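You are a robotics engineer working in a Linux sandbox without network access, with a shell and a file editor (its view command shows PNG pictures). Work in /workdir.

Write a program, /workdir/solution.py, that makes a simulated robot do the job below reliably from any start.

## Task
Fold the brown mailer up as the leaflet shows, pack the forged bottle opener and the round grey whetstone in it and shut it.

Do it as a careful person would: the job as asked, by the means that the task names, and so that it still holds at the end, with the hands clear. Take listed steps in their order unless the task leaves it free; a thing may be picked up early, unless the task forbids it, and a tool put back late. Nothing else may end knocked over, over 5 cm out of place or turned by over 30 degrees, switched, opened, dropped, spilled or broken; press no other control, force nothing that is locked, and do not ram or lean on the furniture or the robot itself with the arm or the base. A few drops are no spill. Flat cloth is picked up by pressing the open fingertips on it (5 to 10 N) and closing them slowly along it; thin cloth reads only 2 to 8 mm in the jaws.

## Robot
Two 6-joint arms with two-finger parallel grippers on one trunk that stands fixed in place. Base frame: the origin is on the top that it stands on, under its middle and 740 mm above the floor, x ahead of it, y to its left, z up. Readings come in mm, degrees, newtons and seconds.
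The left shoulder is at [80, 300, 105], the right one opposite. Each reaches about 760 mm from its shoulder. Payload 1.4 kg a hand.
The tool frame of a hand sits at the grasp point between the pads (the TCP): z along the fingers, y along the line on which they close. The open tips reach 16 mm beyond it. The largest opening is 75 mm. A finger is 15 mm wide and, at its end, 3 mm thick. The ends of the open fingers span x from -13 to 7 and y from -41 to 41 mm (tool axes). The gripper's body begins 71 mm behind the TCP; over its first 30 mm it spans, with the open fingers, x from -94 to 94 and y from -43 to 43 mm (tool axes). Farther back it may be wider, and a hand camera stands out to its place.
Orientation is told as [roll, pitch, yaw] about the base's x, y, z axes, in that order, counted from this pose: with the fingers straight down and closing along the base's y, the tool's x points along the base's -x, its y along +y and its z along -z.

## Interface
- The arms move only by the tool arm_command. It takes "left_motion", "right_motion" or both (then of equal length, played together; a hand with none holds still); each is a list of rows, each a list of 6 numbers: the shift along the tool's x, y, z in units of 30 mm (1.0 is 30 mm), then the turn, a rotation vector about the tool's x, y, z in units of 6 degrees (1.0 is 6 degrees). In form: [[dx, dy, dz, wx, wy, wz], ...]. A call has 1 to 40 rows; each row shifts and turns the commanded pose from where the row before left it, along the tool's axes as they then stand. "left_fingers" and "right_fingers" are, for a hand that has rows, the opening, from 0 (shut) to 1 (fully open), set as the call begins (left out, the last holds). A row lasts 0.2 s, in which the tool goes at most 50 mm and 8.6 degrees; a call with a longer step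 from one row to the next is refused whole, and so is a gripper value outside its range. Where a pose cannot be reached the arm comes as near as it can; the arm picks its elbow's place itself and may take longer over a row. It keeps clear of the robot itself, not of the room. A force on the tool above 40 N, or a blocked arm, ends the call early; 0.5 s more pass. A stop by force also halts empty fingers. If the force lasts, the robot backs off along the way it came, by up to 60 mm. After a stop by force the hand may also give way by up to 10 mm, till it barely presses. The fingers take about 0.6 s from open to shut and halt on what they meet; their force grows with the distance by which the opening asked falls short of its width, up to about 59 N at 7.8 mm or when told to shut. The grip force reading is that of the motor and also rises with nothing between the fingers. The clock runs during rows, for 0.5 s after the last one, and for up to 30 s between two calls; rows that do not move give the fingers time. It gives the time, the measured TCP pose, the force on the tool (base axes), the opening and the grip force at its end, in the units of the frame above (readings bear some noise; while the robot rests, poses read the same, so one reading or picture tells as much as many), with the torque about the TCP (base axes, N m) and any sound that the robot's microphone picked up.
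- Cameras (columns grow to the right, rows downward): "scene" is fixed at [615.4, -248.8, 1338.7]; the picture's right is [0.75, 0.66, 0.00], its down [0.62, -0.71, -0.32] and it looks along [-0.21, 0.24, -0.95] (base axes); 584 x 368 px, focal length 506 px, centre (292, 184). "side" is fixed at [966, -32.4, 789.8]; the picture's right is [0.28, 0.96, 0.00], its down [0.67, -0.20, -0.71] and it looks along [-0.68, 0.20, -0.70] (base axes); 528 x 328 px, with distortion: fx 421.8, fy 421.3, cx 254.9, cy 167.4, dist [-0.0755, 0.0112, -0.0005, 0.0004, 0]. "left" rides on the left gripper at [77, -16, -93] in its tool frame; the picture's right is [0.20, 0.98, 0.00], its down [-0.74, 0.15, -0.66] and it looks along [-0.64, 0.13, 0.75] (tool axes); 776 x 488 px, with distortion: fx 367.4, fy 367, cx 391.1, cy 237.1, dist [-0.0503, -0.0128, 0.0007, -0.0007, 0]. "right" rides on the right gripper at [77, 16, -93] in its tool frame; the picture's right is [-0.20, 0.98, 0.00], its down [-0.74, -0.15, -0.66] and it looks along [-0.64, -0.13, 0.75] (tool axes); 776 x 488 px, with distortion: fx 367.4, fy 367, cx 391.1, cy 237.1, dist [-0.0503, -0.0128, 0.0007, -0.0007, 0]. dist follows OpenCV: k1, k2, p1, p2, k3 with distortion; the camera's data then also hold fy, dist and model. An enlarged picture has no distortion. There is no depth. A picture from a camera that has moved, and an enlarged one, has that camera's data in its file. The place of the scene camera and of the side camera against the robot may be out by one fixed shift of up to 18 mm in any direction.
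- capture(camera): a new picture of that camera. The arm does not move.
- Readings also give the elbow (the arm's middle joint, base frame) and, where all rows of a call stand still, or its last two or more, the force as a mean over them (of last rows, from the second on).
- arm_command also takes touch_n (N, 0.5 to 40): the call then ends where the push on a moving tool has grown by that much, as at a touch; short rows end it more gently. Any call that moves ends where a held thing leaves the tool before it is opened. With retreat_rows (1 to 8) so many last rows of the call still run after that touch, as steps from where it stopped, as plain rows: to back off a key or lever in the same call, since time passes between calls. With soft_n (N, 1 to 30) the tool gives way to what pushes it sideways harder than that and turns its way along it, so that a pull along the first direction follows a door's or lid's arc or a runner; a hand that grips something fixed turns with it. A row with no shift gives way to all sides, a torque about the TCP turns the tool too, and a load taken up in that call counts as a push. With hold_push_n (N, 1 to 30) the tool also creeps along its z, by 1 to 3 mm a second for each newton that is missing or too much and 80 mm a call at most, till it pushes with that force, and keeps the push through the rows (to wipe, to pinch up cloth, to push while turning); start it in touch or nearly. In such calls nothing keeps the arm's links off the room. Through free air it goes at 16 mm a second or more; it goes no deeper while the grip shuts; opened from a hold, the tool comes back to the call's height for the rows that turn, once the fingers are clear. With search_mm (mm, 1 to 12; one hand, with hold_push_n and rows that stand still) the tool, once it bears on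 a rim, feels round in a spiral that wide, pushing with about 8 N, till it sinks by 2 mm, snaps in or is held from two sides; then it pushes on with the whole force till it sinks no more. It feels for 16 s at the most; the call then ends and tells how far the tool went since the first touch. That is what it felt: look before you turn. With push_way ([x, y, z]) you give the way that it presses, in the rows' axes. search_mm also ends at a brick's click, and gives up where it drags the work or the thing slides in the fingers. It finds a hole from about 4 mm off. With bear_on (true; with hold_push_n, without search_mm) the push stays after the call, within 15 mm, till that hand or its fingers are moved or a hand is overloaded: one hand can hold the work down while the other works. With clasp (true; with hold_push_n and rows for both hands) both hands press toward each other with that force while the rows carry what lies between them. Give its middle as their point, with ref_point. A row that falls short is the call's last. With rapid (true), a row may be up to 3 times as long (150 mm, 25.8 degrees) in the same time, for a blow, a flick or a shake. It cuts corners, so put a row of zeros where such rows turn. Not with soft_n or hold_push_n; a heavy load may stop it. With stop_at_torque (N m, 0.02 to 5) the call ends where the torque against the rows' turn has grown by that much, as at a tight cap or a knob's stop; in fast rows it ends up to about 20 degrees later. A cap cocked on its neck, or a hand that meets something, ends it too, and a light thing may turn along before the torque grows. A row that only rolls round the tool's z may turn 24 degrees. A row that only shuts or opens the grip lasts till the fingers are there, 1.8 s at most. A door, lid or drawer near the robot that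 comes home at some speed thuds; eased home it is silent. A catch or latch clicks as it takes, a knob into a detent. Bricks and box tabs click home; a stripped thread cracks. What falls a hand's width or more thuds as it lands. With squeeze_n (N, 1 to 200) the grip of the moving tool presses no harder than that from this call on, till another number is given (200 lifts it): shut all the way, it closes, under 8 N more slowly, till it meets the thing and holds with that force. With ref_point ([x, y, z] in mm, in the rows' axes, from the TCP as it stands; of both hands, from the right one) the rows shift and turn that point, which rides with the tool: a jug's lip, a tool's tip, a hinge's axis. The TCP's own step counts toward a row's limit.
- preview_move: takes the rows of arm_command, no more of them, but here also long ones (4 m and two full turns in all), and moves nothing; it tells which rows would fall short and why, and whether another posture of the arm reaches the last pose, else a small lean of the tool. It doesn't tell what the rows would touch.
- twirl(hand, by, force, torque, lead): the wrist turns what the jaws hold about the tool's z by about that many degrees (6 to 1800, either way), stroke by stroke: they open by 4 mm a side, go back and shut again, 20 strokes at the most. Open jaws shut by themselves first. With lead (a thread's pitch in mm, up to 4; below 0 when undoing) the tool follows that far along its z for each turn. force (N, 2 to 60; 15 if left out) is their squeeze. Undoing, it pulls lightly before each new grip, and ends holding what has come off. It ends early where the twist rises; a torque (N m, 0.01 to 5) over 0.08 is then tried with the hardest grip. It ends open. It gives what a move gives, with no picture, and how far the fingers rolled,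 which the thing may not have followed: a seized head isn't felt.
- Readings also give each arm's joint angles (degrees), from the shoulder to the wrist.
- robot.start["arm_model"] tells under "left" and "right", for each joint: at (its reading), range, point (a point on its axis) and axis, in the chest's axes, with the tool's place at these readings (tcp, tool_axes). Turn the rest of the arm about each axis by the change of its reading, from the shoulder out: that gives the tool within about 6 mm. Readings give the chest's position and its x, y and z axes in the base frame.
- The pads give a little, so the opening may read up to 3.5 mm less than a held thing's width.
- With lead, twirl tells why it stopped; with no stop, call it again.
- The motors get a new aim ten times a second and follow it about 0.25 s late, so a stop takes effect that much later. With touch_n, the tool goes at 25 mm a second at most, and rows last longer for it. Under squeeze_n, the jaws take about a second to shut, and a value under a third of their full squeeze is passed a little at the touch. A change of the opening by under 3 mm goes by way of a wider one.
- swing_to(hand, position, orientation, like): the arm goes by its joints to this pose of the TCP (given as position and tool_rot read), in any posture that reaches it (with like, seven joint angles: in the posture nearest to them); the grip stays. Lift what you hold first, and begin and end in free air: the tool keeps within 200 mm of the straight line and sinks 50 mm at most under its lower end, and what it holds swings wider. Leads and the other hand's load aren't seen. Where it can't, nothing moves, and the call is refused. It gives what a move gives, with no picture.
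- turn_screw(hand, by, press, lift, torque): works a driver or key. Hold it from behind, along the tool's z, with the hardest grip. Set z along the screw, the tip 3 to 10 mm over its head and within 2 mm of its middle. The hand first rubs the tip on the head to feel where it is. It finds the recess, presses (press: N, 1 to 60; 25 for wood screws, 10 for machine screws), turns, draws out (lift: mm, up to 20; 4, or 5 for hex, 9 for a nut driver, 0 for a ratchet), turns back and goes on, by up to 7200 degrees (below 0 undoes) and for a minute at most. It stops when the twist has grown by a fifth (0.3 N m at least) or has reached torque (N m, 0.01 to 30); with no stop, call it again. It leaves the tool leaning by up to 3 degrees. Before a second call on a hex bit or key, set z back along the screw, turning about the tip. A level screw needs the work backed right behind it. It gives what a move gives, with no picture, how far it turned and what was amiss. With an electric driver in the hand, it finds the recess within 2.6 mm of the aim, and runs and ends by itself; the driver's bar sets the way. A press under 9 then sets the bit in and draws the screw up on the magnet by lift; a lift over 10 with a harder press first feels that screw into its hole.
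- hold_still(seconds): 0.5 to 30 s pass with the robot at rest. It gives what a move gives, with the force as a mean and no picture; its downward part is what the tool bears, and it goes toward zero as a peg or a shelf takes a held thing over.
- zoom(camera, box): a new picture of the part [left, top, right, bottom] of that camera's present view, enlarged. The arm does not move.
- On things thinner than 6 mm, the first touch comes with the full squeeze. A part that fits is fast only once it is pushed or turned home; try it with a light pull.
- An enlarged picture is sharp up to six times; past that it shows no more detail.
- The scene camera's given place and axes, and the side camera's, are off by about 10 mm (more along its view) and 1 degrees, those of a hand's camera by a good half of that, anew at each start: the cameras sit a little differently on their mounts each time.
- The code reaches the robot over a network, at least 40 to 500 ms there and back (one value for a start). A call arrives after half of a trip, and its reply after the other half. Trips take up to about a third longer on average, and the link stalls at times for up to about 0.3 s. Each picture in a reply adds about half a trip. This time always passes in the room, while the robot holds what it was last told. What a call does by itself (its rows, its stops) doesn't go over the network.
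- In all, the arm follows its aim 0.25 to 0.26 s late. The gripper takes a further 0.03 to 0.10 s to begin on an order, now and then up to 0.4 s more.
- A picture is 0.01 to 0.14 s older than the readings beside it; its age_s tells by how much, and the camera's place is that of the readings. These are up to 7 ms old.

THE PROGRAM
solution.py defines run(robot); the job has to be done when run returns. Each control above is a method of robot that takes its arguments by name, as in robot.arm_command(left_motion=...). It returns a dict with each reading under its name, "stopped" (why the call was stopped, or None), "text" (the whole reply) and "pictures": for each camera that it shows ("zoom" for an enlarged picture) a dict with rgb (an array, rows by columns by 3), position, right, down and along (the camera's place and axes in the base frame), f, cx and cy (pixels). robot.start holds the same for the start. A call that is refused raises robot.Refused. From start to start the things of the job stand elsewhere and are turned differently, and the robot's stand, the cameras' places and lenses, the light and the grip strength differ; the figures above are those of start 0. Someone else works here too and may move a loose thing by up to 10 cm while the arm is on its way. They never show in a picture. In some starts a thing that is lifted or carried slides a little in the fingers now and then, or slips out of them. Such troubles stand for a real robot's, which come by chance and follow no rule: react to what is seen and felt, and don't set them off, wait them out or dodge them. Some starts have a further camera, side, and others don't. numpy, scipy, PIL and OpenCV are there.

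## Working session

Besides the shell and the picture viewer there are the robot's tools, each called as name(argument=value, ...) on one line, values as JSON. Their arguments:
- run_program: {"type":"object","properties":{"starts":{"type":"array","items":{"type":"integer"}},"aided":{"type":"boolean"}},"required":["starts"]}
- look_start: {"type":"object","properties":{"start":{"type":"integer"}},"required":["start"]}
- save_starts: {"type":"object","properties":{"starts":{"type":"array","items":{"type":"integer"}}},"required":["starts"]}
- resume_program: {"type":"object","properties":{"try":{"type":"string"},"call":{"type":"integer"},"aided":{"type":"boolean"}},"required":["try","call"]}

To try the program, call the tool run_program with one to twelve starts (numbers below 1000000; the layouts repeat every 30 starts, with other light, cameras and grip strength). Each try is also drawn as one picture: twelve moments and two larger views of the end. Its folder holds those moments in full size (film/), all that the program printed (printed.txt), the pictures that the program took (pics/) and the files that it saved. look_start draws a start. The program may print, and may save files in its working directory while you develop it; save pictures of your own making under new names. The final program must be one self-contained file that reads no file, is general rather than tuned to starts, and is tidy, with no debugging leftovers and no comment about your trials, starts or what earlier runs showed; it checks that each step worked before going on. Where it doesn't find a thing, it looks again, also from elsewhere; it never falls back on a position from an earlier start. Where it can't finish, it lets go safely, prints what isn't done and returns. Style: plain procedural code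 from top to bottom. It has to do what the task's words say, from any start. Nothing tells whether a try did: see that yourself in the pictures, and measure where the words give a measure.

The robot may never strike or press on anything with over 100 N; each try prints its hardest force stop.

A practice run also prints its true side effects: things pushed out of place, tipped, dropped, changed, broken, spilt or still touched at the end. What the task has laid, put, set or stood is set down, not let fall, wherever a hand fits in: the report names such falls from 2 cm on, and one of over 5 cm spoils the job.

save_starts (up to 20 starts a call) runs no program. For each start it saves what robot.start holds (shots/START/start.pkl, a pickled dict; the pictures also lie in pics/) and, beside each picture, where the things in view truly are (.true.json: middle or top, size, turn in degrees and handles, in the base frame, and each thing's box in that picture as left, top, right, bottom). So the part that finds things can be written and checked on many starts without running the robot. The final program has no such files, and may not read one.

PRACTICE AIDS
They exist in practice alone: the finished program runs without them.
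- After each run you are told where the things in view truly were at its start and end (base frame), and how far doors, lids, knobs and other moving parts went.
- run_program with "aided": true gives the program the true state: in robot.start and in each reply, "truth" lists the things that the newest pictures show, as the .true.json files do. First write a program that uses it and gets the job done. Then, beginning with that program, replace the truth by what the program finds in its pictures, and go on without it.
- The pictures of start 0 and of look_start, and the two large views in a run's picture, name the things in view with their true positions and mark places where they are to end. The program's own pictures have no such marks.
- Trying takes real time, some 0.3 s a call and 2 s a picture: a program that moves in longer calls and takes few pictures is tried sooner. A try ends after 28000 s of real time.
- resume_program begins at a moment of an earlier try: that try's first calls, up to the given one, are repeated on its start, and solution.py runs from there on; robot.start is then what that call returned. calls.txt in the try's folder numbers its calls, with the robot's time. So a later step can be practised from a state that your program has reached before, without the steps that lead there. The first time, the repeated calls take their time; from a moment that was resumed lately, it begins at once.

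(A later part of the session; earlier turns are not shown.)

```bash
cd /workdir; cat dev/job.py dev/fold.py
```

```text
# Where the mailer is folded (x, y, yaw), and where its middle is kept while it is turned there.
BENCH, TURNING_SPOT, MIDDLE = np.array([230.0, 4, -90]), np.array([236.0, 4]), np.array([0, 40.0, 0])
ALOFT = [0, -5, 62, 70, 90, 0]
HAND = {1: "right", -1: "left"}
TAG = {1: "+", -1: "-"}
X, Y = np.array([1.0, 0, 0]), np.array([0, 1.0, 0])


def to_box(point):
    centre, frame = box_frame()
    return frame.T @ (np.array(point, float) - centre)


def wrapped(degrees):
    return (degrees + 180) % 360 - 180


def leaning(toward, tilt, camera):
    """Tool axes with the hand leaning that way from upright, and its camera on the given side."""
    return spin(np.cross(UP, toward), tilt) @ pointing(-UP, camera)


def posed(s, out, back, camera):
    """Tool axes of the hand on side s, leaning outward and toward the lid; its camera is outward (0) or in front (90)."""
    lean = np.array([s * out, back, 1e-9])
    return leaning(lean * [1, 1, 0] + 1e-9 * X, np.hypot(out, back), spin(UP, -s * camera) @ X * s)


def facing(hand, place, tilt=12, roll=60):
    """Tool axes at a place for a hand that leans toward its own shoulder, its camera rolled aside."""
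    back = unit((to_box([60, 300 * SIDE[hand], 0]) - place) * [1, 1, 0])
    return leaning(back, tilt, spin(UP, roll * SIDE[hand]) @ back)


def both(waypoints, step=20, turn=6, **options):
    """Moves several hands at once along straight lines."""
    play({hand: trace(hand, way, step, turn) for hand, way in waypoints.items()}, **options)


def grip(hand, opening, squeeze=200, rest=2):
    play({hand: []}, {hand: opening}, rest, squeeze_n=squeeze)


def lift(*hands, by=40):
    """Takes the strain out of the arms where they stand, then lifts the hands."""
    ways = {}
    for hand in hands:
        place, axes = hand_pose(hand)
        ways[hand] = [pose(place, axes, push=(0, 0, -4))] if state["extra"][hand].any() else []
        ways[hand] += [pose(place + 4 * UP, axes), pose(place + by * UP, axes)]
    both(ways, step=12)


def bear_down(spots, force):
    """Sets fingertips on the card: {hand: (place, axes)}."""
    both({hand: [pose(place + 12 * UP, axes)] for hand, (place, axes) in spots.items()})
    both({hand: [pose(place - UP, axes), pose(place - UP, axes, push=-force * UP)] for hand, (place, axes) in spots.items()}, step=5)


def rise():
    """Takes both hands straight up, above all that stands on the table, and ahead of their shoulders."""
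    ways = {}
    for hand in SIDE:
        place, axes = hand_pose(hand)
        back = facing(hand, place, 0, 0)[:, 0]
        ways[hand] = [pose([*place[:2], z], spin(np.cross(UP, back), tilt) @ axes) for z, tilt in ((140, 8), (220, 24), (320, 44))]
    both(ways, step=30)
    swing({hand: [ALOFT] for hand in SIDE})


def on_card(point, margin=14):
    ring = point[:2] + margin * np.array([(np.cos(a), np.sin(a)) for a in np.arange(12) * np.pi / 6] + [(0, 0)])
    return np.any([inside(name, ring, 0.1) for name in NAMES], 0).all()


def slide(grips, goal):
    """Slides the flat mailer toward (x, y, yaw) under one fingertip or two: {hand: point of the card}."""
    force, creep = 8.0, 1.2
    bear_down({hand: (p, facing(hand, p)) for hand, p in grips.items()}, force)
    middle, angle = np.mean(list(grips.values()), 0), wrapped(goal[2] - state["belief"][2])
    shift = to_box([*goal[:2], 0] + spin(UP, goal[2]) @ middle) - middle
    count = int(max(np.linalg.norm(shift) / 14, abs(angle) / 4)) + 2
    ways = {}
    for hand, p in grips.items():
        path = [middle + t * shift + spin(UP, t * angle) @ (p - middle) - UP for t in np.linspace(0, creep, count + 1)]
        ways[hand] = [pose(b, facing(hand, b), push=force * (0.5 * unit(b - a + 1e-6) - UP)) for a, b in zip(path, path[1:])]
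    both(ways, step=50, turn=30)
    lift(*grips)
    state["belief"][:3] = goal
    find_flat(grips)


def find_flat(hands):
    """Finds the flat mailer again near where it was thought to be, under these hands."""
    expected = state["belief"][:3].copy()
    for camera in ["scene", *hands]:
        found, _ = find_blank(picture(camera), expected, 130, expected[2] + np.arange(-40, 41, 2))
        if found is not None:
            state["belief"][:3] = found + (state["scene error"] if camera == "scene" else 0)
            doubt(12, 3)
            if any(look(hand, reaches=WIDE, share=0.55) for hand in hands):
                if camera == "scene":
                    state["scene error"] = state["belief"][:3] - found
                return
    raise Stuck("the mailer is not where it was expected")


def hover(grips):
    """Brings hands over points of the flat card, looks, and shuts the fingers."""
    known = {hand: hand in state["calibrated"] for hand in grips}
    travel({hand: [pose(p + 45 * UP, facing(hand, p))] for hand, p in grips.items()}, {hand: 0 if known[hand] else 75 for hand in grips})
    state["calibrated"] |= {hand for hand in grips if not known[hand] and find_mount(hand)}
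    if not any([look(hand, reaches=WIDE, share=0.55) for hand in grips]):
        find_flat(grips)
    if not all(known.values()):
        play({hand: [] for hand in grips}, {hand: 0 for hand in grips}, 2)


WIDE = (40, 24, 12, 6, 4, 3)


def spot_for(yaw):
    """The mailer's place when its middle is on the turning spot."""
    return np.r_[TURNING_SPOT - (spin(UP, yaw) @ MIDDLE)[:2], yaw]


def elbow_room(hand, point):
    """How freely a hand works at a point: neither too near the robot nor too far from it."""
    reach = np.linalg.norm(to_box([60, 300 * SIDE[hand], 0]) - point)
    return min(reach - 200, 520 - reach, np.linalg.norm(to_box([10, 0, 0]) - point) - 160, 60)


def place_mailer():
    """Slides the flat mailer in front of the robot and turns its lid away from it."""
    for _ in range(12):
        miss = BENCH - state["belief"][:3]
        miss[2] = wrapped(miss[2])
        goal = spot_for(state["belief"][2])
        if np.linalg.norm(miss[:2]) < 14 and abs(miss[2]) < 4:
            return
        if np.linalg.norm(goal[:2] - state["belief"][:2]) > (35 if abs(miss[2]) > 20 else 65):
            options = [(hand, np.array([x, y, CARD])) for hand in SIDE for x in (-75, 0, 75) for y in (-85, -20, 40, 90, 160)]
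            hand, point = max(options, key=lambda option: elbow_room(*option) - np.linalg.norm(option[1] - MIDDLE) / 4)
            grips = {hand: point}
            swing({other: [ALOFT] for other in SIDE if other != hand})
        elif abs(miss[2]) > 20:
            stroke = miss[2] / np.ceil((abs(miss[2]) - 8) / 55)
            across = spin(UP, 90 - 0.58 * stroke - state["belief"][2]) @ X * 125
            middles = sorted((np.array([x, y, CARD]) for x in range(-40, 41, 5) for y in range(-10, 81, 5)), key=lambda p: np.linalg.norm(p - MIDDLE))
            middle = next(p for p in middles if on_card(p + across) and on_card(p - across))
            grips, goal = {"left": middle + across, "right": middle - across}, spot_for(state["belief"][2] + stroke)
        else:
            grips, goal = {HAND[s]: np.array([128.0 * s, 35, CARD]) for s in HAND}, BENCH
        hover(grips)
        slide(grips, goal)
        say("slid")
    raise Stuck("the mailer would not slide into place")


def fold(name):
    return state["folds"].get(name, 0.0)


def on_panel(name, folds, x, y, off=0.0):
    """The point that lies that far off a panel's outer face, and the panel's axes, at these folds."""
    turns, shifts = panel_frames({**state["folds"], **folds})
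    i = NAMES.index(name)
    return turns[i] @ [x, y, -off] + shifts[i], turns[i]


def prise():
    """Lifts the front wall off the table: one finger pins the base, the other holds the wall's edge by friction."""
    hand, flat, length, peak = "right", leaning(X, 12, X), 58.6, 58
    side = np.sign(flat[1, 1])

    def rolled(roll, opening, back=0, force=0):
        axes = spin(-X, roll) @ flat
        return pose([45, inset - 52.5, CARD - 1] - back * axes[:, 2], axes, TIP + side * opening / 2 * Y, -force * UP)

    def edge(angle):
        run, rise = inset + length * np.cos(np.radians(angle)), length * np.sin(np.radians(angle))
        return np.hypot(run, rise), np.degrees(np.arctan2(rise, run))

    for attempt in range(3):
        angle = max(fold("front"), 0)
        if angle >= 24:
            break
        inset = np.sqrt(70.5 ** 2 - (length * np.sin(np.radians(angle))) ** 2) - length * np.cos(np.radians(angle))
        (span, slope), (end_span, end_slope) = edge(angle), edge(peak)
        start = max(slope - 10, min(slope / 3, 3) - 4)
        end, narrow = start + end_slope - slope, np.cos(np.radians(slope - start))
        if attempt == 0:
            travel({hand: [rolled(start, 75, 70), rolled(start, 75, 25)]}, {hand: 75})
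            look(hand, {"front": 8})
        move(hand, [rolled(start, 75, 25), rolled(start, 75, 8)], step=10)
        look(hand, {"front": 8})
        move(hand, [rolled(start, 75), rolled(start, 75, 0, 10)], step=5)
        say("  landed %.1f" % start, hand)
        move(hand, [rolled(start, span * narrow, 0, 10)], 45, rest=6, squeeze_n=11)
        say("  pinched %.1f" % (span * narrow), hand)
        move(hand, [rolled(start, span * narrow, 0, 20)], rest=1)
        for k in (0.25, 0.5, 0.75, 1):
            move(hand, [rolled(start + k * (end - start), (span + k * k * (end_span - span)) * narrow, 0, 20)], turn=3.5)
            say("  rolled %.1f" % (end_span * narrow), hand)
        move(hand, [rolled(end, 75, 0, 15)], 75, rest=1, squeeze_n=200)
        move(hand, [rolled(end, 75, -1, 3), rolled(end - 10, 75, 25)], step=10)
        doubt(2, 1)
        state["folds"]["front"] = max(fold("front"), 14)
        look(hand, {"front": 12})
    say("prised", hand)


def porch(s, camera=45):
    """Where the hand on side s waits and looks, clear of the flaps."""
    return pose([190 * s, -5, 95], posed(s, 18, -8, camera))


def withdraw(s, shift, *way, end=True):
    """Takes a hand off the card by a shift, then along that way to its porch."""
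    hand = HAND[s]
    place, axes = hand_pose(hand)
    ease = [pose(place, axes, push=-3 * UP), pose(place + 3 * UP, axes)] if state["extra"][hand].any() else []
    move(hand, ease + [pose(place + shift, axes), *way] + [porch(s)] * end, step=25, turn=8)


def hold(s, place, axes, force=20, way=(), up=70, loose=None):
    """Presses the mailer on the table with a hand's shut fingers."""
    place = np.array(place, float)
    move(HAND[s], [*way, pose(place + up * UP, axes), pose(place + 22 * UP, axes)], 0, step=25, turn=8)
    doubt(3, 1.5)
    look(HAND[s], loose)
    move(HAND[s], [pose(place + 5 * UP, axes), pose(place - UP, axes)] + [pose(place - UP, axes, push=-k * force * UP) for k in (0.4, 0.7, 1)], step=8)


def behind_front(angle, out, push=0.0, away=0.0, up=0.0, opening=40):
    """The right hand's nearer finger on the front wall: at its edge while it is low, then on its outer face."""
    axes = spin(X, 15) @ posed(1, out, 0, 0)
    depth = np.clip(58.6 * np.sin(np.radians(angle)) - 4, 4, 15) if angle < 75 else 0
    place = on_panel("front", {"front": angle}, 25, -111.1 + 14 * (angle >= 75))[0]
    point = [0, -np.sign(axes[1, 1]) * opening / 2, 16 - depth]
    return pose(place - away * Y + up * UP, axes, point, push * spin(-X, angle - 90 if angle > 90 else -(90 - angle) / 3) @ Y)


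def grasp_front():
    """Draws the front wall upright and takes it between the right hand's fingers."""
    angle = fold("front")
    move("right", [behind_front(angle, 30, away=12, up=60), behind_front(angle, 30, away=12, up=14)], 40)
    doubt(2, 1)
    look("right", {"front": 5})
    angle = fold("front")
    move("right", [behind_front(angle, 30, away=9), behind_front(angle, 30, 1)], step=6); say("met", "right")
    for angles in (np.arange(angle, 50, 8), (54, 64, 74, 88)):
        move("right", [behind_front(a, 24 + a / 4, 2.5) for a in angles], step=6); say("drawn", "right")
    move("right", [behind_front(88, 46, opening=12)], 12)
    move("right", [cranked(0, -10)], step=10)
    grip("right", 0); say("gripped", "right")
    state["folds"]["front"] = 80


def cranked(back, roll, slid=0.0, press=0.0, drive=0.0, away=0.0):
    """The right hand on the front wall, with the base swung up about the back crease; it rolls as far as it can."""
    base, axes = spin(-X, back), posed(1, 48, 0, 0)
    for less in range(25):
        turn = spin(-X, roll - less)
        place = [25, 52.5 - slid, CARD / 2] + base @ Y * -105 + turn @ (32 * UP - away * axes[:, 2])
        waypoint = pose(place, turn @ axes, push=base @ (press * Y + drive * UP))
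        if solve("right", waypoint)[2] > 1.5:
            break
    return waypoint


def raise_front():
    """Folds the front wall well past upright with a fingertip, so that it stays standing."""
    angle = fold("front")
    move("right", [behind_front(angle, 30, away=12, up=40), behind_front(angle, 30, away=8)], 40)
    move("right", [behind_front(a, 30, 3) for a in np.arange(angle, 130, 10)] + [behind_front(142, 30, 4)], step=10); say("over", "right"); shot("front", (500, -100, 200))
    move("right", [behind_front(a, 30) for a in (125, 100, 76)] + [behind_front(76, 30, away=6, up=40)], step=15)
    state["folds"]["front"] = 82
    look("right", {"front": 8}); say("front", "right")


def raise_back():
    """Creases the back wall: with it flat on the table, the base is swung right over it by the front wall."""
    withdraw(-1, [-20, 20, 30], end=False)
    move("right", [cranked(0, 4, 40, 0, -1)], step=10); say("nearer", "right")
    state["belief"][:2] -= 40 * box_frame()[1][:2, 1]
    state["folds"]["front"] = 94
    doubt(4, 2)
    hold(-1, [-50, 82, CARD], posed(-1, 33, 28, 8), 16, up=30)
    move("right", [cranked(back, 4 + back / 5, 0, back / 18, 0.5 + back / 40) for back in range(8, 109, 10)], step=14); say("cranked", "right", "left"); shot("cranked", (500, -100, 200))
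    withdraw(-1, [-25, 22, 15], pose([-215, 140, 80], posed(-1, 30, 15, 8)), pose([-260, 110, 130], posed(-1, 25, 0, 8)), end=False); say("left", "right")
    for back, roll in ((120, 32), (132, 39), (143, 45)):
        move("right", [cranked(back, roll, 0, 5, back / 32)], step=12); say("over", "right")
    shot("over", (500, -100, 200))
    move("right", [cranked(back, 4 + back / 4.5) for back in (126, 110, 90, 70, 50, 30, 15, 0)], step=16); say("flat", "right"); shot("flat", (500, -100, 200))
    move("right", [cranked(0, -10, -40, 0, -1)], step=10)
    state["belief"][:2] += 40 * box_frame()[1][:2, 1]
    state["folds"].update(back=80, front=80)
    doubt(4, 2)
    hold(-1, [-15, 15, CARD], posed(-1, 36, -8, 0), way=[porch(-1)], up=90, loose={"back": 8, "lid": 4})
    grip("right", 30)
    move("right", [cranked(0, -12, away=65)]); say("free")
    state["folds"].update(front=55)
    look("right", {"front": 25, "back": 8}); say("free"); shot("free", (500, -100, 200))


def fold_ear(s, wall):
    """Sweeps an ear far round with a fingertip, so that it stays turned in."""
    hand, name, sy = HAND[s], wall + " ear" + TAG[s], 1 if wall == "back" else -1
    stance = {"front": [(42, -13, 110), (44, -13, 110), (46, -13, 110), (48, -13, 112), (48, -13, 115)],
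              "back": [(60, 0, 80), (58, -10, 95), (54, -18, 112), (50, -25, 125), (45, -28, 133)]}[wall]

    def behind(angle, off=3.0, push=0.0, shift=(0, 0, 0)):
        place, panel = on_panel(name, {name: angle}, s * 129, sy * 74.5, off)
        axes = posed(s, *[np.interp(angle, (0, 35, 70, 105, 140), values) for values in zip(*stance)])
        return pose(place + np.array(shift) * [s, 1, 1], axes, push=push * panel[:, 2])

    move(hand, [pose([195 * s, sy * 45, 70], behind(0)[1]), behind(0, 18, 0, (42, 0, 26))], 0, step=25, turn=8)
    doubt(2, 1)
    look(hand, {wall: 4, name: 4})
    move(hand, [behind(0, 16)] + [behind(a, 3, 1.2) for a in range(0, 131, 15)] + [behind(142, 3, 1.6)], step=12, rest=15); say("swept", hand); shot(name, (400 * s, -200, 300))
    move(hand, [behind(a, 4) for a in (125, 100, 75)] + [behind(60, 10), behind(60, 14, 0, (30, 0, 25))], step=14)
    state["folds"][name] = 78
    look(hand, {wall: 6, name: 8}); say("ear", hand)


def fold_ears(s):
    fold_ear(s, "front")
    fold_ear(s, "back")
    move(HAND[s], [porch(s)], step=25, turn=8)


def on_wall(s, angle=90.0, tip=0.0, shift=0.0, press=0.0, away=0.0):
    """The hand on side s with the front wall between its fingers; the mailer tipped toward that side, or shifted."""
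    axes = spin(X, 90 - angle) @ posed(s, 33, 0, 0)
    place = on_panel("front", {"front": angle}, 42 * s, -84.5, -CARD / 2)[0] - away * axes[:, 2]
    edge, turn = X * 99 * s, spin(s * Y, tip)
    return pose(edge + turn @ (place - edge) + shift * X, turn @ axes, push=-press * UP)


def grasp_wall(s):
    """Takes the front wall between the fingers of the hand on side s and holds it upright."""
    hand = HAND[s]
    move(hand, [pose([110 * s, -60, 120], posed(s, 30, -8, 10)), on_wall(s, fold("front"), away=58)], 36, step=25, turn=8)
    doubt(3, 1.5)
    look(hand, {"front": 8})
    move(hand, [on_wall(s, fold("front"))], step=10)
    grip(hand, 0)
    move(hand, [on_wall(s, press=3)], step=10); say("holding", hand)
    state["folds"]["front"] = 90


def shift_mailer(s, shift):
    """The hand that holds the front wall slides the mailer along its length."""
    move(HAND[s], [on_wall(s, shift=shift, press=1)], step=12)
    state["belief"][:2] += (hand_pose(HAND[s])[0][0] - on_wall(s)[0][0]) * box_frame()[1][:2, 0]
    doubt(4, 2)


def roll_side(s):
    """Raises an outer side wall and rolls its inner wall over the ears."""
    hand, tag = HAND[s], TAG[s]

    def finger(outer, curl, out, front, opening=0.0, push=0.0, off=2.0):
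        folds = {"outer" + tag: outer, "top" + tag: curl / 2, "inner" + tag: curl / 2}
        place, panel = on_panel("inner" + tag, folds, 199 * s, 3, off)
        axes = posed(s, out, -front, 90)
        return pose(place, axes, TIP + Y * np.sign(-s * axes[0, 1]) * opening / 2, push * panel[:, 2])

    grasp_wall(-s)
    shift_mailer(-s, -s * 50 - to_box([*BENCH[:2], 0])[0] * -1)
    move(hand, [pose([245 * s, 8, 75], posed(s, 48, 0, 90))], 0, step=25, turn=8)
    look(hand, {"back": 5}); say("shifted", hand)
    move(HAND[-s], [on_wall(-s, tip=20)], turn=4); say("tipped", HAND[-s])
    move(hand, [pose([232 * s, 8, 58], posed(s, 50, 0, 90)), finger(26, 2, 50, 0)], step=12); shot("under", (0, -500, 200))
    move(HAND[-s], [on_wall(-s), on_wall(-s, press=16)], turn=4); say("lowered", hand)
    move(hand, [finger(*row, push=1) for row in ((36, 4, 50, 0), (48, 8, 46, 3), (60, 12, 42, 6), (75, 16, 36, 10), (90, 24, 30, 14))], step=10); say("upright", hand); shot("upright", (0, -500, 200))
    for row in ((90, 46, 26, 17, 18), (90, 70, 22, 20, 38), (90, 92, 18, 22, 54), (90, 116, 15, 24, 54)):
        move(hand, [finger(*row, push=1.5)], row[4], step=8); say("over", hand)
    shot("over", (0, -500, 200)); mark("over" + tag)
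    grip(HAND[-s], 30)
    move(HAND[-s], [on_wall(-s, away=70), porch(-s)], step=25, turn=8); say("let go", hand)
    for row in ((90, 132, 10, 24, 42), (90, 146, 5, 24, 32), (90, 160, 2, 24, 23), (90, 172, 0, 24, 15), (90, 181, 0, 24, 0)):
        move(hand, [finger(*row, off=0)], row[4], step=8, rest=1, squeeze_n=20); say("pinch", hand)
    shot("pinched", (0, -500, 200)); mark("pinched" + tag)
    grip(hand, 26)
    withdraw(s, [0, -20, 70], end=False); say("side", hand)
    state["folds"].update({name + tag: 90 for name in ("outer", "top", "inner", "front ear", "back ear")}, front=86, back=84)
    look(hand, {"front": 6, "back": 6}); shot("side", (0, -500, 300))
    move(hand, [porch(s)], step=25, turn=8)
```

```bash
cd /workdir; cat dev/see.py dev/fit.py dev/find.py dev/dbg.py; for e in 16 17 18 19 20; do echo "--- e$e"; cat dev/e$e.py; done
```

```text
def finger_points(opening, side):
    """Corners of one finger in the tool's frame, section by section."""
    return np.array([[(x, side * (opening / 2 + y), z) for x in (x0, x1) for y in (y0, y1)] for z, x0, x1, y0, y1 in FINGER], float)


def tool_view(hand):
    """A new picture of a hand's camera, with the camera's place in the tool's frame."""
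    pic = dict(call("capture", camera=hand)["pictures"][hand])
    s = SIDE[hand]
    u, _, v = np.linalg.svd([[0.2028 * s, 0.9792, 0], [-0.7390, 0.1531 * s, -0.6561], [-0.6425, 0.1331 * s, 0.7547]])
    pic["right"], pic["down"], pic["along"] = u @ v
    pic["position"] = np.array([77.3, -15.7 * s, -93.2])
    return moved(pic, *state["mount"][hand], np.zeros(3))


def find_tip(pic, opening, side):
    """The middle of the last few pixels of a fingertip that is seen against the card."""
    tip, root = project(pic, [[3, side * (opening / 2 + 1.5), 16], [3, side * (opening / 2 + 4.5), -10]])[0]
    corner, ahead = tip.astype(int) - [60, 40], unit(tip - root)
    part = tint(cv2.GaussianBlur(pic["rgb"], (0, 0), 0.7))[corner[1]:corner[1] + 115, corner[0]:corner[0] + 120]
    warmth = cv2.GaussianBlur(part[..., 0] + part[..., 1] + part[..., 2], (0, 0), 1.0)
    level = (np.percentile(warmth, 3) + np.percentile(warmth, 60)) / 2
    blob = cv2.morphologyEx((warmth < level).astype(np.uint8), cv2.MORPH_OPEN, np.ones((5, 5), np.uint8))
    count, labels, stats, _ = cv2.connectedComponentsWithStats(blob)
    if count < 2:
        return None
    points = np.argwhere(labels == 1 + np.argmax(stats[1:, 4]))[:, ::-1]
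    end = points[np.argsort(points @ ahead)[-30:]].mean(0) + corner
    size = 4
    grid = (np.stack(np.meshgrid(*[np.arange(-16 * size, 16 * size + 1) / size] * 2), -1) + end)
    bright = sample(pic["rgb"].astype(np.float32), grid) @ np.array([0.6, 0.4, 0], np.float32)
    bright = cv2.GaussianBlur(bright, (0, 0), 2.0)
    near = np.linalg.norm(grid - end + 7 * ahead, axis=-1) < 3
    dark, light = np.median(bright[near]), np.median(bright[(grid - end) @ ahead > 7])
    if light < 1.25 * dark:
        return None
    blob = cv2.morphologyEx((bright < (dark + light) / 2).astype(np.uint8), cv2.MORPH_OPEN, np.ones((13, 13), np.uint8))
    labels = cv2.connectedComponents(blob)[1]
    points = grid[labels == np.median(labels[near])]
    return points[np.argsort(points @ ahead)[-70 * size * size:]].mean(0)


def find_mount(hand):
    """Finds how a hand's camera sits, from its open fingertips over the card."""
    state["mount"][hand] = np.eye(3), np.zeros(3)
    pic, opening = tool_view(hand), 75.0
    tips = [find_tip(pic, opening, side) for side in (-1, 1)]
    if tips[0] is None or tips[1] is None:
        return False
    marks = np.array([[TIP_MARK[0], side * (opening / 2 + TIP_MARK[1]), TIP_MARK[2]] for side in (-1, 1)])
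    spread, x = np.array([0.4, 0.4, 0.4, 6, 6, 6]), np.zeros(6)

    def mount(x):
        turn = Rotation.from_rotvec(np.radians(x[:3])).as_matrix()
        return turn, x[3:] + pic["position"] - turn @ pic["position"]

    def miss(x):
        return np.r_[(project(moved(pic, *mount(x), np.zeros(3)), marks)[0] - tips).ravel() / 0.5, x / spread]

    fit = least_squares(miss, x)
    state["mount"][hand] = mount(fit.x)
    return np.sum(fit.fun ** 2) < 60


TIP_MARK = (3.3, 1.8, 15.8)


def finger_mask(pic, opening):
    """Where the hand's own fingers are in its picture."""
    mask = np.zeros(pic["rgb"].shape[:2], np.uint8)
    for side in (-1, 1):
        sections = project(pic, finger_points(opening, side))[0]
        for a, b in zip(sections[:-1], sections[1:]):
            cv2.fillConvexPoly(mask, cv2.convexHull(np.clip(np.r_[a, b], -3000, 3000).astype(np.int32)), 1)
    mask[int(0.8 * len(mask)):] = 1
    return cv2.dilate(mask, np.ones((17, 17), np.uint8))


def doubt(place=0.0, yaw=0.0):
    """Allows that the box has moved by about that much."""
    state["spread"][:3, :3] += np.diag([place, place, yaw]) ** 2


def look(hand, loose=None, reaches=(24, 12, 6, 4, 3), share=0.35):
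    """Fits the mailer in a hand's picture; corrects the box's place, the arm's offsets and the loose folds."""
    pic = tool_view(hand)
    block, q = finger_mask(pic, width(hand)), joints_now(hand)
    own = slice(3, 9) if hand == "left" else slice(9, 15)
    change = np.abs(q - state["looked"][hand]).max()
    state["spread"][own, own] += np.eye(6) * (0.1 + 0.01 * min(change, 60)) ** 2
    state["looked"][hand] = q
    tip, axes = hand_pose(hand)
    slope, frame = np.zeros((6, 15)), box_frame()[1]
    arm = jacobian(hand, q + offsets(hand), TIP)
    slope[:3, own], slope[3:, own] = frame.T @ arm[3:], frame.T @ arm[:3]
    slope[3:, :2], slope[2, 2], slope[3:, 2] = -frame.T[:, :2], -1, -np.radians(np.cross(UP, tip))
    expected = slope @ state["spread"] @ slope.T
    sd = np.sqrt(np.diag(expected))
    fit = fit_view(moved(pic, axes, tip - axes @ TIP, np.zeros(3)), state["folds"], loose or {},
                   2 * sd[:3] + 0.5, 2 * sd[3:] + 1.5, tip, reaches, block)
    if fit is None or fit["good"] < 40 or fit["share"] < share:
        return None
    gain = state["spread"] @ slope.T @ np.linalg.inv(expected + fit["cover"][:6, :6] + np.diag([0.1] * 3 + [0.2] * 3) ** 2)
    state["belief"] += gain @ fit["change"][:6]
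    state["spread"] = (np.eye(15) - gain @ slope) @ state["spread"]
    state["folds"] = fit["folds"]
    return fit


def begin(robot):
    state.update(robot=robot, reply=robot.start, belief=np.zeros(15), folds={}, calibrated=set(),
                 spread=np.diag([15.0, 15, 2] + [0.7, 1, 1, 2.5, 2.5, 2.5] * 2) ** 2)
    state["scene error"] = np.zeros(3)
    for key in ("goal", "aim", "extra", "lead", "slack", "bias", "mount", "looked"):
        state[key] = {}
    for hand in SIDE:
        q = joints_now(hand)
        state["goal"][hand], state["looked"][hand], state["aim"][hand] = q, q, forward(hand, q)
        for key in ("extra", "lead", "bias"):
            state[key][hand] = np.zeros(6)
        state["slack"][hand] = np.array([0.33, 0.75, 0.5, 0.33, 0.5, 0.5])
        state["mount"][hand] = np.eye(3), np.zeros(3)


EDGES = edge_samples(4.0)


def hidden(eye, points, own, turns, shifts):
    """Which points (box frame) lie behind some panel other than their own."""
    out = np.zeros(len(points), bool)
    for i, name in enumerate(NAMES):
        e, p = (eye - shifts[i]) @ turns[i], (points - shifts[i]) @ turns[i]
        t = (CARD / 2 - e[2]) / np.where(np.abs(p[:, 2] - e[2]) < 1e-6, 1e-6, p[:, 2] - e[2])
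        hit = e[:2] + t[:, None] * (p[:, :2] - e[:2])
        out |= (own != i) & (t > 0) & (t < 1) & inside(name, hit, 0.5) & (np.abs(p[:, 2] - CARD / 2) > 1.6)
    return out


def fit_view(pic, folds, loose, turn_sd, shift_sd, about, reaches=(40, 24, 12, 6, 4, 3), block=None):
    """Fits a camera (given in the box's frame) and the loose folds {name: spread} to the edges in a picture."""
    panel, xy, normal, beyond = EDGES
    colour = tint(cv2.GaussianBlur(pic["rgb"], (0, 0), 0.8))
    height, width = colour.shape[:2]
    keys = list(loose)
    spread = np.concatenate([np.broadcast_to(turn_sd, 3), np.broadcast_to(shift_sd, 3), [loose[k] for k in keys]])
    x = np.zeros(len(spread))

    def state(x):
        turn = Rotation.from_rotvec(np.radians(x[:3])).as_matrix()
        return moved(pic, turn, x[3:6], about), {**folds, **{k: folds.get(k, 0) + d for k, d in zip(keys, x[6:])}}

    def place(x, flat, index):
        cam, f = state(x)
        turns, shifts = panel_frames(f)
        return project(cam, np.einsum("nij,nj->ni", turns[index], flat) + shifts[index])

    brown = None
    for reach in reaches:
        cam, f = state(x)
        turns, shifts = panel_frames(f)
        eyes = np.einsum("nji,nj->ni", turns, cam["position"] - shifts)
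        face = np.where(eyes[:, 2] > CARD / 2, CARD, 0.0)
        flat = np.c_[xy, face[panel]]
        uv, depth = place(x, flat, panel)
        along = place(x, flat + np.c_[-normal[:, 1], normal[:, 0], 0 * depth], panel)[0] - uv
        inward = place(x, flat - np.c_[normal, 0 * depth], panel)[0] - uv
        across = np.stack([along[:, 1], -along[:, 0]], 1) / (np.linalg.norm(along, axis=1)[:, None] + 1e-9)
        across *= -np.sign(np.sum(across * inward, 1))[:, None]
        scale = -np.sum(across * inward, 1)
        points = np.einsum("nij,nj->ni", turns[panel], flat) + shifts[panel]
        ok = (depth > 30) & (uv[:, 0] > 3) & (uv[:, 0] < width - 4) & (uv[:, 1] > 3) & (uv[:, 1] < height - 4)
        ok &= ~hidden(cam["position"], points, panel, turns, shifts) & (scale > 0.12 * pic["f"] / np.maximum(depth, 1))
        if block is not None:
            ok &= sample(block, uv[None])[0] == 0
        if ok.sum() < 12:
            return None
        index, flat, uv, across, scale, crease = panel[ok], flat[ok], uv[ok], across[ok], scale[ok], beyond[ok]
        steps = np.arange(-reach - 8, reach + 8.1, 1.0)
        line = sample(colour, uv[:, None] + across[:, None] * steps[None, :, None])
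        if brown is None or reach < 20:
            within = sample(colour, (uv - across * np.minimum(8 * scale, 25)[:, None])[None])[0]
            warm = within[within[:, 1] > 0.02]
            if len(warm) < 8:
                return None
            warm = warm[warm[:, 1] + warm[:, 2] >= np.percentile(warm[:, 1] + warm[:, 2], 40)]
            brown = np.median(warm, 0)
        like = np.clip(1.3 - np.hypot((line[..., 1] - brown[1]) / 0.16, (line[..., 2] - brown[2]) / 0.22), 0, 1)
        like *= np.clip((line[..., 0] - brown[0] + 1.3) / 0.4, 0, 1)
        n = 2 * reach + 1

        def mean(a, lo, hi):
            return np.mean([a[:, 8 + k:8 + k + n] for k in range(lo, hi + 1)], 0)

        wide = 7 if reach > 15 else 3
        card_in, card_out = mean(like, -wide, -1), mean(like, 1, wide)
        jump = mean(line, 1, 1) - mean(line, -1, -1)
        sharp = np.sqrt(jump[..., 0] ** 2 + 2 * jump[..., 1] ** 2 + 2 * jump[..., 2] ** 2)
        valley = np.minimum(mean(line[..., 0], -8, -5), mean(line[..., 0], 5, 8)) - mean(line[..., 0], -1, 1)
        bent = np.array([j >= 0 and abs(f.get(NAMES[j], 0)) > 20 for j in crease])
        cut = np.clip(card_in - card_out, 0, 1) if reach > 15 else np.minimum(sharp * 4, 1 + sharp / 4) * card_in
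        score = np.where((crease < 0)[:, None], cut,
                         np.where(bent[:, None], np.minimum(sharp * 6, 1 + sharp / 4), np.clip(valley * 12, 0, 2)) * card_in * card_out)
        offsets = steps[8:8 + n]
        best = np.argmax(score * np.exp(-0.5 * (offsets / reach) ** 2), 1)
        rows = np.arange(len(best))
        a, b, c = (score[rows, np.clip(best + k, 0, n - 1)] for k in (-1, 0, 1))
        found = offsets[best] + np.clip(0.5 * (a - c) / np.minimum(a - 2 * b + c, -1e-6), -0.5, 0.5)
        weight = np.clip((b - 0.2) / 0.5, 0, 1) * (best > 0) * (best < n - 1) * np.where(crease < 0, 1.0, 0.4)
        target = uv + across * found[:, None]
        for tight in (0.6, 0.35, 0.25):
            now = place(x, flat, index)[0]
            miss = np.sum((target - now) * across, 1)
            slope = np.stack([np.sum((place(x + 0.05 * e, flat, index)[0] - now) * across, 1) / 0.05 for e in np.eye(len(x))], 1)
            noise = max(tight * reach, 1.0)
            w = weight / (1 + (miss / noise) ** 2) ** 2 / (2.5 * noise) ** 2
            info = slope.T @ (slope * w[:, None]) + np.diag(1 / spread ** 2)
            x += np.linalg.solve(info, slope.T @ (w * miss) - x / spread ** 2)
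    cam, f = state(x)
    good = (np.abs(miss) < 1.5) & (weight > 0.2)
    return {"camera": cam, "folds": f, "change": x, "cover": np.linalg.inv(info), "sd": np.sqrt(np.diag(np.linalg.inv(info))), "good": int(good.sum()),
            "share": good.mean(), "seen": np.bincount(index, minlength=len(NAMES)),
            "hits": np.bincount(index[good], minlength=len(NAMES)), "marks": (now, good)}


CARD_TINT = np.array([0.12, 0.17])


def robot_mask(pic, skip=None):
    """Where the robot stands in a picture."""
    limbs = [([10, 0, 0], [10, 0, 50], 55), ([10, 0, 0], [10, 0, 1000], 25)]
    for hand, s in SIDE.items():
        place, axes = forward(hand, joints_now(hand))
        foot, elbow, wrist = np.array([60, 300 * s, 0]), state["reply"][hand + "_elbow"], place - axes @ TOOL
        limbs += [(foot - [0, 70, 0], foot + [0, 70, 0], 45), (foot, foot + 130 * UP, 55), (foot + 105 * UP, elbow, 45)]
        if hand != skip:
            limbs += [(elbow, wrist, 55), (wrist, place - 80 * axes[:, 2], 75), (wrist, place, 45), (wrist, place + axes @ [87, 0, -105], 25)]
    mask = np.zeros(pic["rgb"].shape[:2], np.uint8)
    for a, b, radius in limbs:
        for (u, v), depth in zip(*project(pic, np.linspace(a, b, 24))):
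            if depth > 100 and max(abs(u), abs(v)) < 3000:
                cv2.circle(mask, (int(u), int(v)), int(pic["f"] * radius / depth), 1, -1)
    return mask


def picture(camera):
    """A new picture with its camera in the base frame, and with a mask of the robot."""
    if camera not in SIDE:
        pic = call("capture", camera=camera)["pictures"][camera]
        return {**pic, "mask": robot_mask(pic)}
    pic = tool_view(camera)
    place, axes = forward(camera, joints_now(camera) + offsets(camera))
    pic = {**moved(pic, axes, place, np.zeros(3)), "mask": finger_mask(pic, width(camera))}
    pic["mask"] |= robot_mask(pic, camera)
    return pic


def from_above(pic, centre, half, cell, height):
    """A picture laid out on a level plane round a place: its tints, and where they are valid."""
    steps = np.arange(-int(half / cell), int(half / cell) + 1) * cell
    x, y = np.meshgrid(centre[0] + steps, centre[1] + steps)
    points = np.stack([x, y, np.full(x.shape, height)], -1)
    uv, depth = project(pic, points)
    rows, columns = pic["mask"].shape
    valid = (depth > 30) & (uv[..., 0] > 1) & (uv[..., 0] < columns - 2) & (uv[..., 1] > 1) & (uv[..., 1] < rows - 2)
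    valid &= np.linalg.norm(points - pic["position"], axis=-1) < 4 * pic["position"][2]
    uv = np.clip(uv, -10, 2000)
    return sample(tint(cv2.GaussianBlur(pic["rgb"], (0, 0), 0.7)), uv), valid & (sample(pic["mask"], uv) == 0)


def best_match(evidence, shape, centre, cell, yaws):
    """The place, turn and score at which a stencil fits a map of evidence best."""
    middle, best = (len(shape) - 1) / 2, (-np.inf, None)
    for yaw in yaws:
        stencil = cv2.warpAffine(shape, cv2.getRotationMatrix2D((middle, middle), -float(yaw), 1), shape.shape)
        scores = cv2.matchTemplate(evidence.astype(np.float32), stencil, cv2.TM_CCORR)
        _, score, _, at = cv2.minMaxLoc(scores)
        if score > best[0]:
            best = score, np.r_[centre[:2] + (np.array(at) - (len(scores) - 1) / 2) * cell, yaw]
    return best[1], best[0] / np.abs(shape).sum()


def find_blank(pic, centre, reach, yaws):
    """The flat mailer's place and turn near a place, from its colour against the table, and how well it fits."""
    cell, half = 5.0, 300
    steps = np.arange(-half, half + 1, cell)
    grid = np.stack(np.meshgrid(steps, steps), -1)
    card = np.any([inside(name, grid, 1.0) for name in NAMES], 0).astype(np.uint8)
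    shape = card * np.where(cv2.erode(card, np.ones((13, 13))), 0.3, 1.0) - (cv2.dilate(card, np.ones((13, 13))) - card)
    colour, valid = from_above(pic, centre, half + reach, cell, CARD)
    if valid.sum() < 300:
        return None, 0.0
    bright = valid & (colour[..., 0] > np.percentile(colour[valid, 0], 85) - 0.45)
    counts = np.histogram2d(*colour[bright, 1:].T, bins=100, range=[[-0.3, 0.7]] * 2)[0]
    counts, (da, db) = cv2.GaussianBlur(counts, (0, 0), 2), np.round(CARD_TINT * 100).astype(int)
    pairs = counts[:-da, :-db] * counts[da:, db:]
    brown = np.array(np.unravel_index(pairs.argmax(), pairs.shape)) / 100 - 0.295 + CARD_TINT
    like = np.clip(3 - np.linalg.norm(colour[..., 1:] - brown, axis=-1) / 0.036, -1, 1)
    like[colour[..., 0] < np.median(colour[bright, 0]) - 0.8] = -0.3
    return best_match(like * valid, shape.astype(np.float32), np.array(centre, float), cell, yaws)


# ---- development only ----
import builtins, pickle, copy, base64, zlib, time as _time
np.set_printoptions(precision=1, suppress=True, linewidth=220)
_LOG = open('log.txt', 'w'); _D = {'n': 0, 'log': [], 'truth': {}, 'looks': 0}
def print(*a): builtins.print(*a, file=_LOG, flush=True)
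def _note(r):
    for t in r.get('truth') or []: _D['truth'][t['name'].replace('brown mailer ', '')] = dict(t, n=_D['n'])
_call = call
def call(name, **a):
    r = _call(name, **a); _D['n'] += 1; _note(r)
    rem = [l for l in r['text'].split('\n') if l and not l.startswith(('time', 'left_', 'right_', 'chest', 'left joints', 'right joints'))] if name == 'arm_command' else []
    if rem: print('   REMARK', _D['n'], rem)
    _D['log'].append([_D['n'], name, {k: v for k, v in r.items() if k != 'pictures'}, snap()])
    if len(_D['log']) % 10 == 0: dump()
    return r
def snap(): return copy.deepcopy({k: v for k, v in state.items() if k != 'robot'} | {'reply': {k: v for k, v in state['reply'].items() if k not in ('pictures', 'truth', 'arm_model')}})
def dump(): pickle.dump(_D['log'], open('log.pkl', 'wb'))
TN = {'front wall': 'front', 'back wall': 'back', 'lid': 'lid', 'tuck flap': 'tuck'}
for _s, _t in (('right', '+'), ('left', '-')):
    for _a, _b in (('outer wall', 'outer'), ('wall top', 'top'), ('inner wall', 'inner'), ('front ear', 'front ear'), ('back ear', 'back ear'), ('lid wing', 'wing')):
        TN[_s + ' ' + _a] = _b + _t
def true_folds(): return {TN[k]: t['now'] for k, t in _D['truth'].items() if k in TN}
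def true_box(): b = _D['truth']['brown mailer']; return np.array([*b['centre'][:2], b['yaw']])
def say(tag='', *hands):
    out = [tag, '#%d' % _D['n'], 't%.0f' % state['reply']['time']]
    for h in hands:
        p, r = hand_pose(h); out += [h[0].upper(), p, 'z', np.round(r[:, 2], 2).tolist(), 'w', width(h), 'dq', joints_now(h) - state['goal'][h]]
    if 'brown mailer' in _D['truth']:
        b = _D['truth']['brown mailer']
        out += ['| box', true_box().astype(int), b['centre'][2], b['tilt'], ' '.join('%s%s=%.0f' % ('' if t['n'] == _D['n'] else '~', TN[k], t['now']) for k, t in _D['truth'].items() if k in TN and abs(t['now']) > 0.9)]
    print(*out)
def mark(name): _D['log'][-1][3] = snap(); print('MARK', name, _D['n']); dump()
def restore(robot, blob):
    _D['n'], s, _D['truth'] = pickle.loads(zlib.decompress(base64.b64decode(blob))); state.update(s); state['robot'] = robot
_look = look
def look(hand, *a, **k):
    fit = _look(hand, *a, **k)
    _D['log'][-1][3] = snap()
    if fit is None: print('   look', hand, _D['n'], 'FAILED'); return None
    im = fit['camera']['rgb'][:, :, ::-1].copy()
    for u, g in zip(*fit['marks']): cv2.circle(im, (int(round(u[0] * 16)), int(round(u[1] * 16))), 18, (0, 255, 0) if g else (0, 0, 255), -1, cv2.LINE_AA, 4)
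    cv2.putText(im, '%d %s' % (_D['n'], hand), (5, 24), 0, 0.8, (0, 255, 255), 2); cv2.imwrite('fit_%03d.jpg' % _D['n'], im)
    loose = (a[0] if a else k.get('loose')) or {}
    print('   look', hand, _D['n'], 'good', fit['good'], '%.2f' % fit['share'], 'chg', fit['change'][:6], 'box', state['belief'][:3], 'dq', offsets(hand), ' '.join('%s=%.0f(%.0f)' % (n, fit['folds'][n], s) for n, s in zip(loose, fit['sd'][6:])))
    return fit
def shot(*a, **k): pass
def force(h):
    q = joints_now(h); dq = state['goal'][h] + state['extra'][h] - q
    return box_frame()[1].T @ np.linalg.lstsq(np.degrees(jacobian(h, q, TIP)[:3]).T[:5] / STIFFNESS[:5, None], np.radians(dq)[:5], rcond=None)[0]
--- e16
def trial():
    if not BLOB:
        state['belief'][:3]=true_box(); state['spread'][:3,:3]=np.diag([3,3,1])**2
        rise(); place_mailer(); mark('placed')
    swing({'left':[ALOFT]})
    prise(); mark('prised')
--- e17
def trial():
    if not BLOB: state['belief'][:3]=true_box(); state['folds']=true_folds()
    travel({HAND[s]:[porch(s)] for s in HAND})
    hold(-1, [0, 25, CARD], posed(-1, 34, 12, 0))
    grasp_front(); mark('front'); raise_back(); mark('back')
--- e18
def trial():
    move("right", [cranked(150, 45, 0, 5, 7)], step=12); say("over", "right")
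    call("hold_still", seconds=25); say('held')
    move("right", [cranked(back, 4 + back / 4.5) for back in (126, 110, 90, 70, 50, 30, 15, 0)], step=16); say("flat", "right")
    move("right", [cranked(0, -10, -40, 0, -1)], step=10)
    state["belief"][:2] += 40 * box_frame()[1][:2, 1]
    state["folds"].update(back=72, front=80)
    doubt(4, 2)
    hold(-1, [-60, 22, CARD], posed(-1, 30, -3, 0), way=[porch(-1)], up=90, loose={"back": 8, "lid": 4})
    grip("right", 30)
    move("right", [cranked(0, -12, away=65)]); say("free")
    state["folds"].update(front=45)
    look("right", {"front": 10, "back": 8}); say("free"); mark('back')
    angle = fold("front")
    move("right", [behind_front(angle, 30, away=12, up=40), behind_front(angle, 30, away=8)], 40)
    move("right", [behind_front(a, 30, 2) for a in np.arange(angle, 130, 10)] + [behind_front(142, 30, 4)], step=10); say("over", "right")
    call("hold_still", seconds=12); say('held')
    move("right", [behind_front(a, 30) for a in (125, 100, 70)] + [behind_front(70, 30, away=6, up=40)], step=15)
    state["folds"]["front"] = 78
    look("right", {"front": 8}); say("front", "right"); mark('walls')
--- e19
def trial():
    if not BLOB:
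        state['belief'][:3]=true_box(); state['folds']=true_folds()
        travel({HAND[s]:[porch(s)] for s in HAND})
    else:
        withdraw(-1, [-20, 0, 70]); move('right', [porch(1)])
    for s in (1, -1):
        hold(-s, [-12 * s, 0, CARD], posed(-s, 32, -4, 0), 16, up=90)
        fold_ears(s); mark('ears' + TAG[s])
        withdraw(-s, [-35 * s, 0, 85])
    mark('ears')
--- e20
def trial():
    if not BLOB:
        state['belief'][:3]=true_box(); state['folds']=true_folds()
        travel({HAND[s]:[porch(s)] for s in HAND})
    for s in (1, -1):
        roll_side(s); mark('side' + TAG[s])
```

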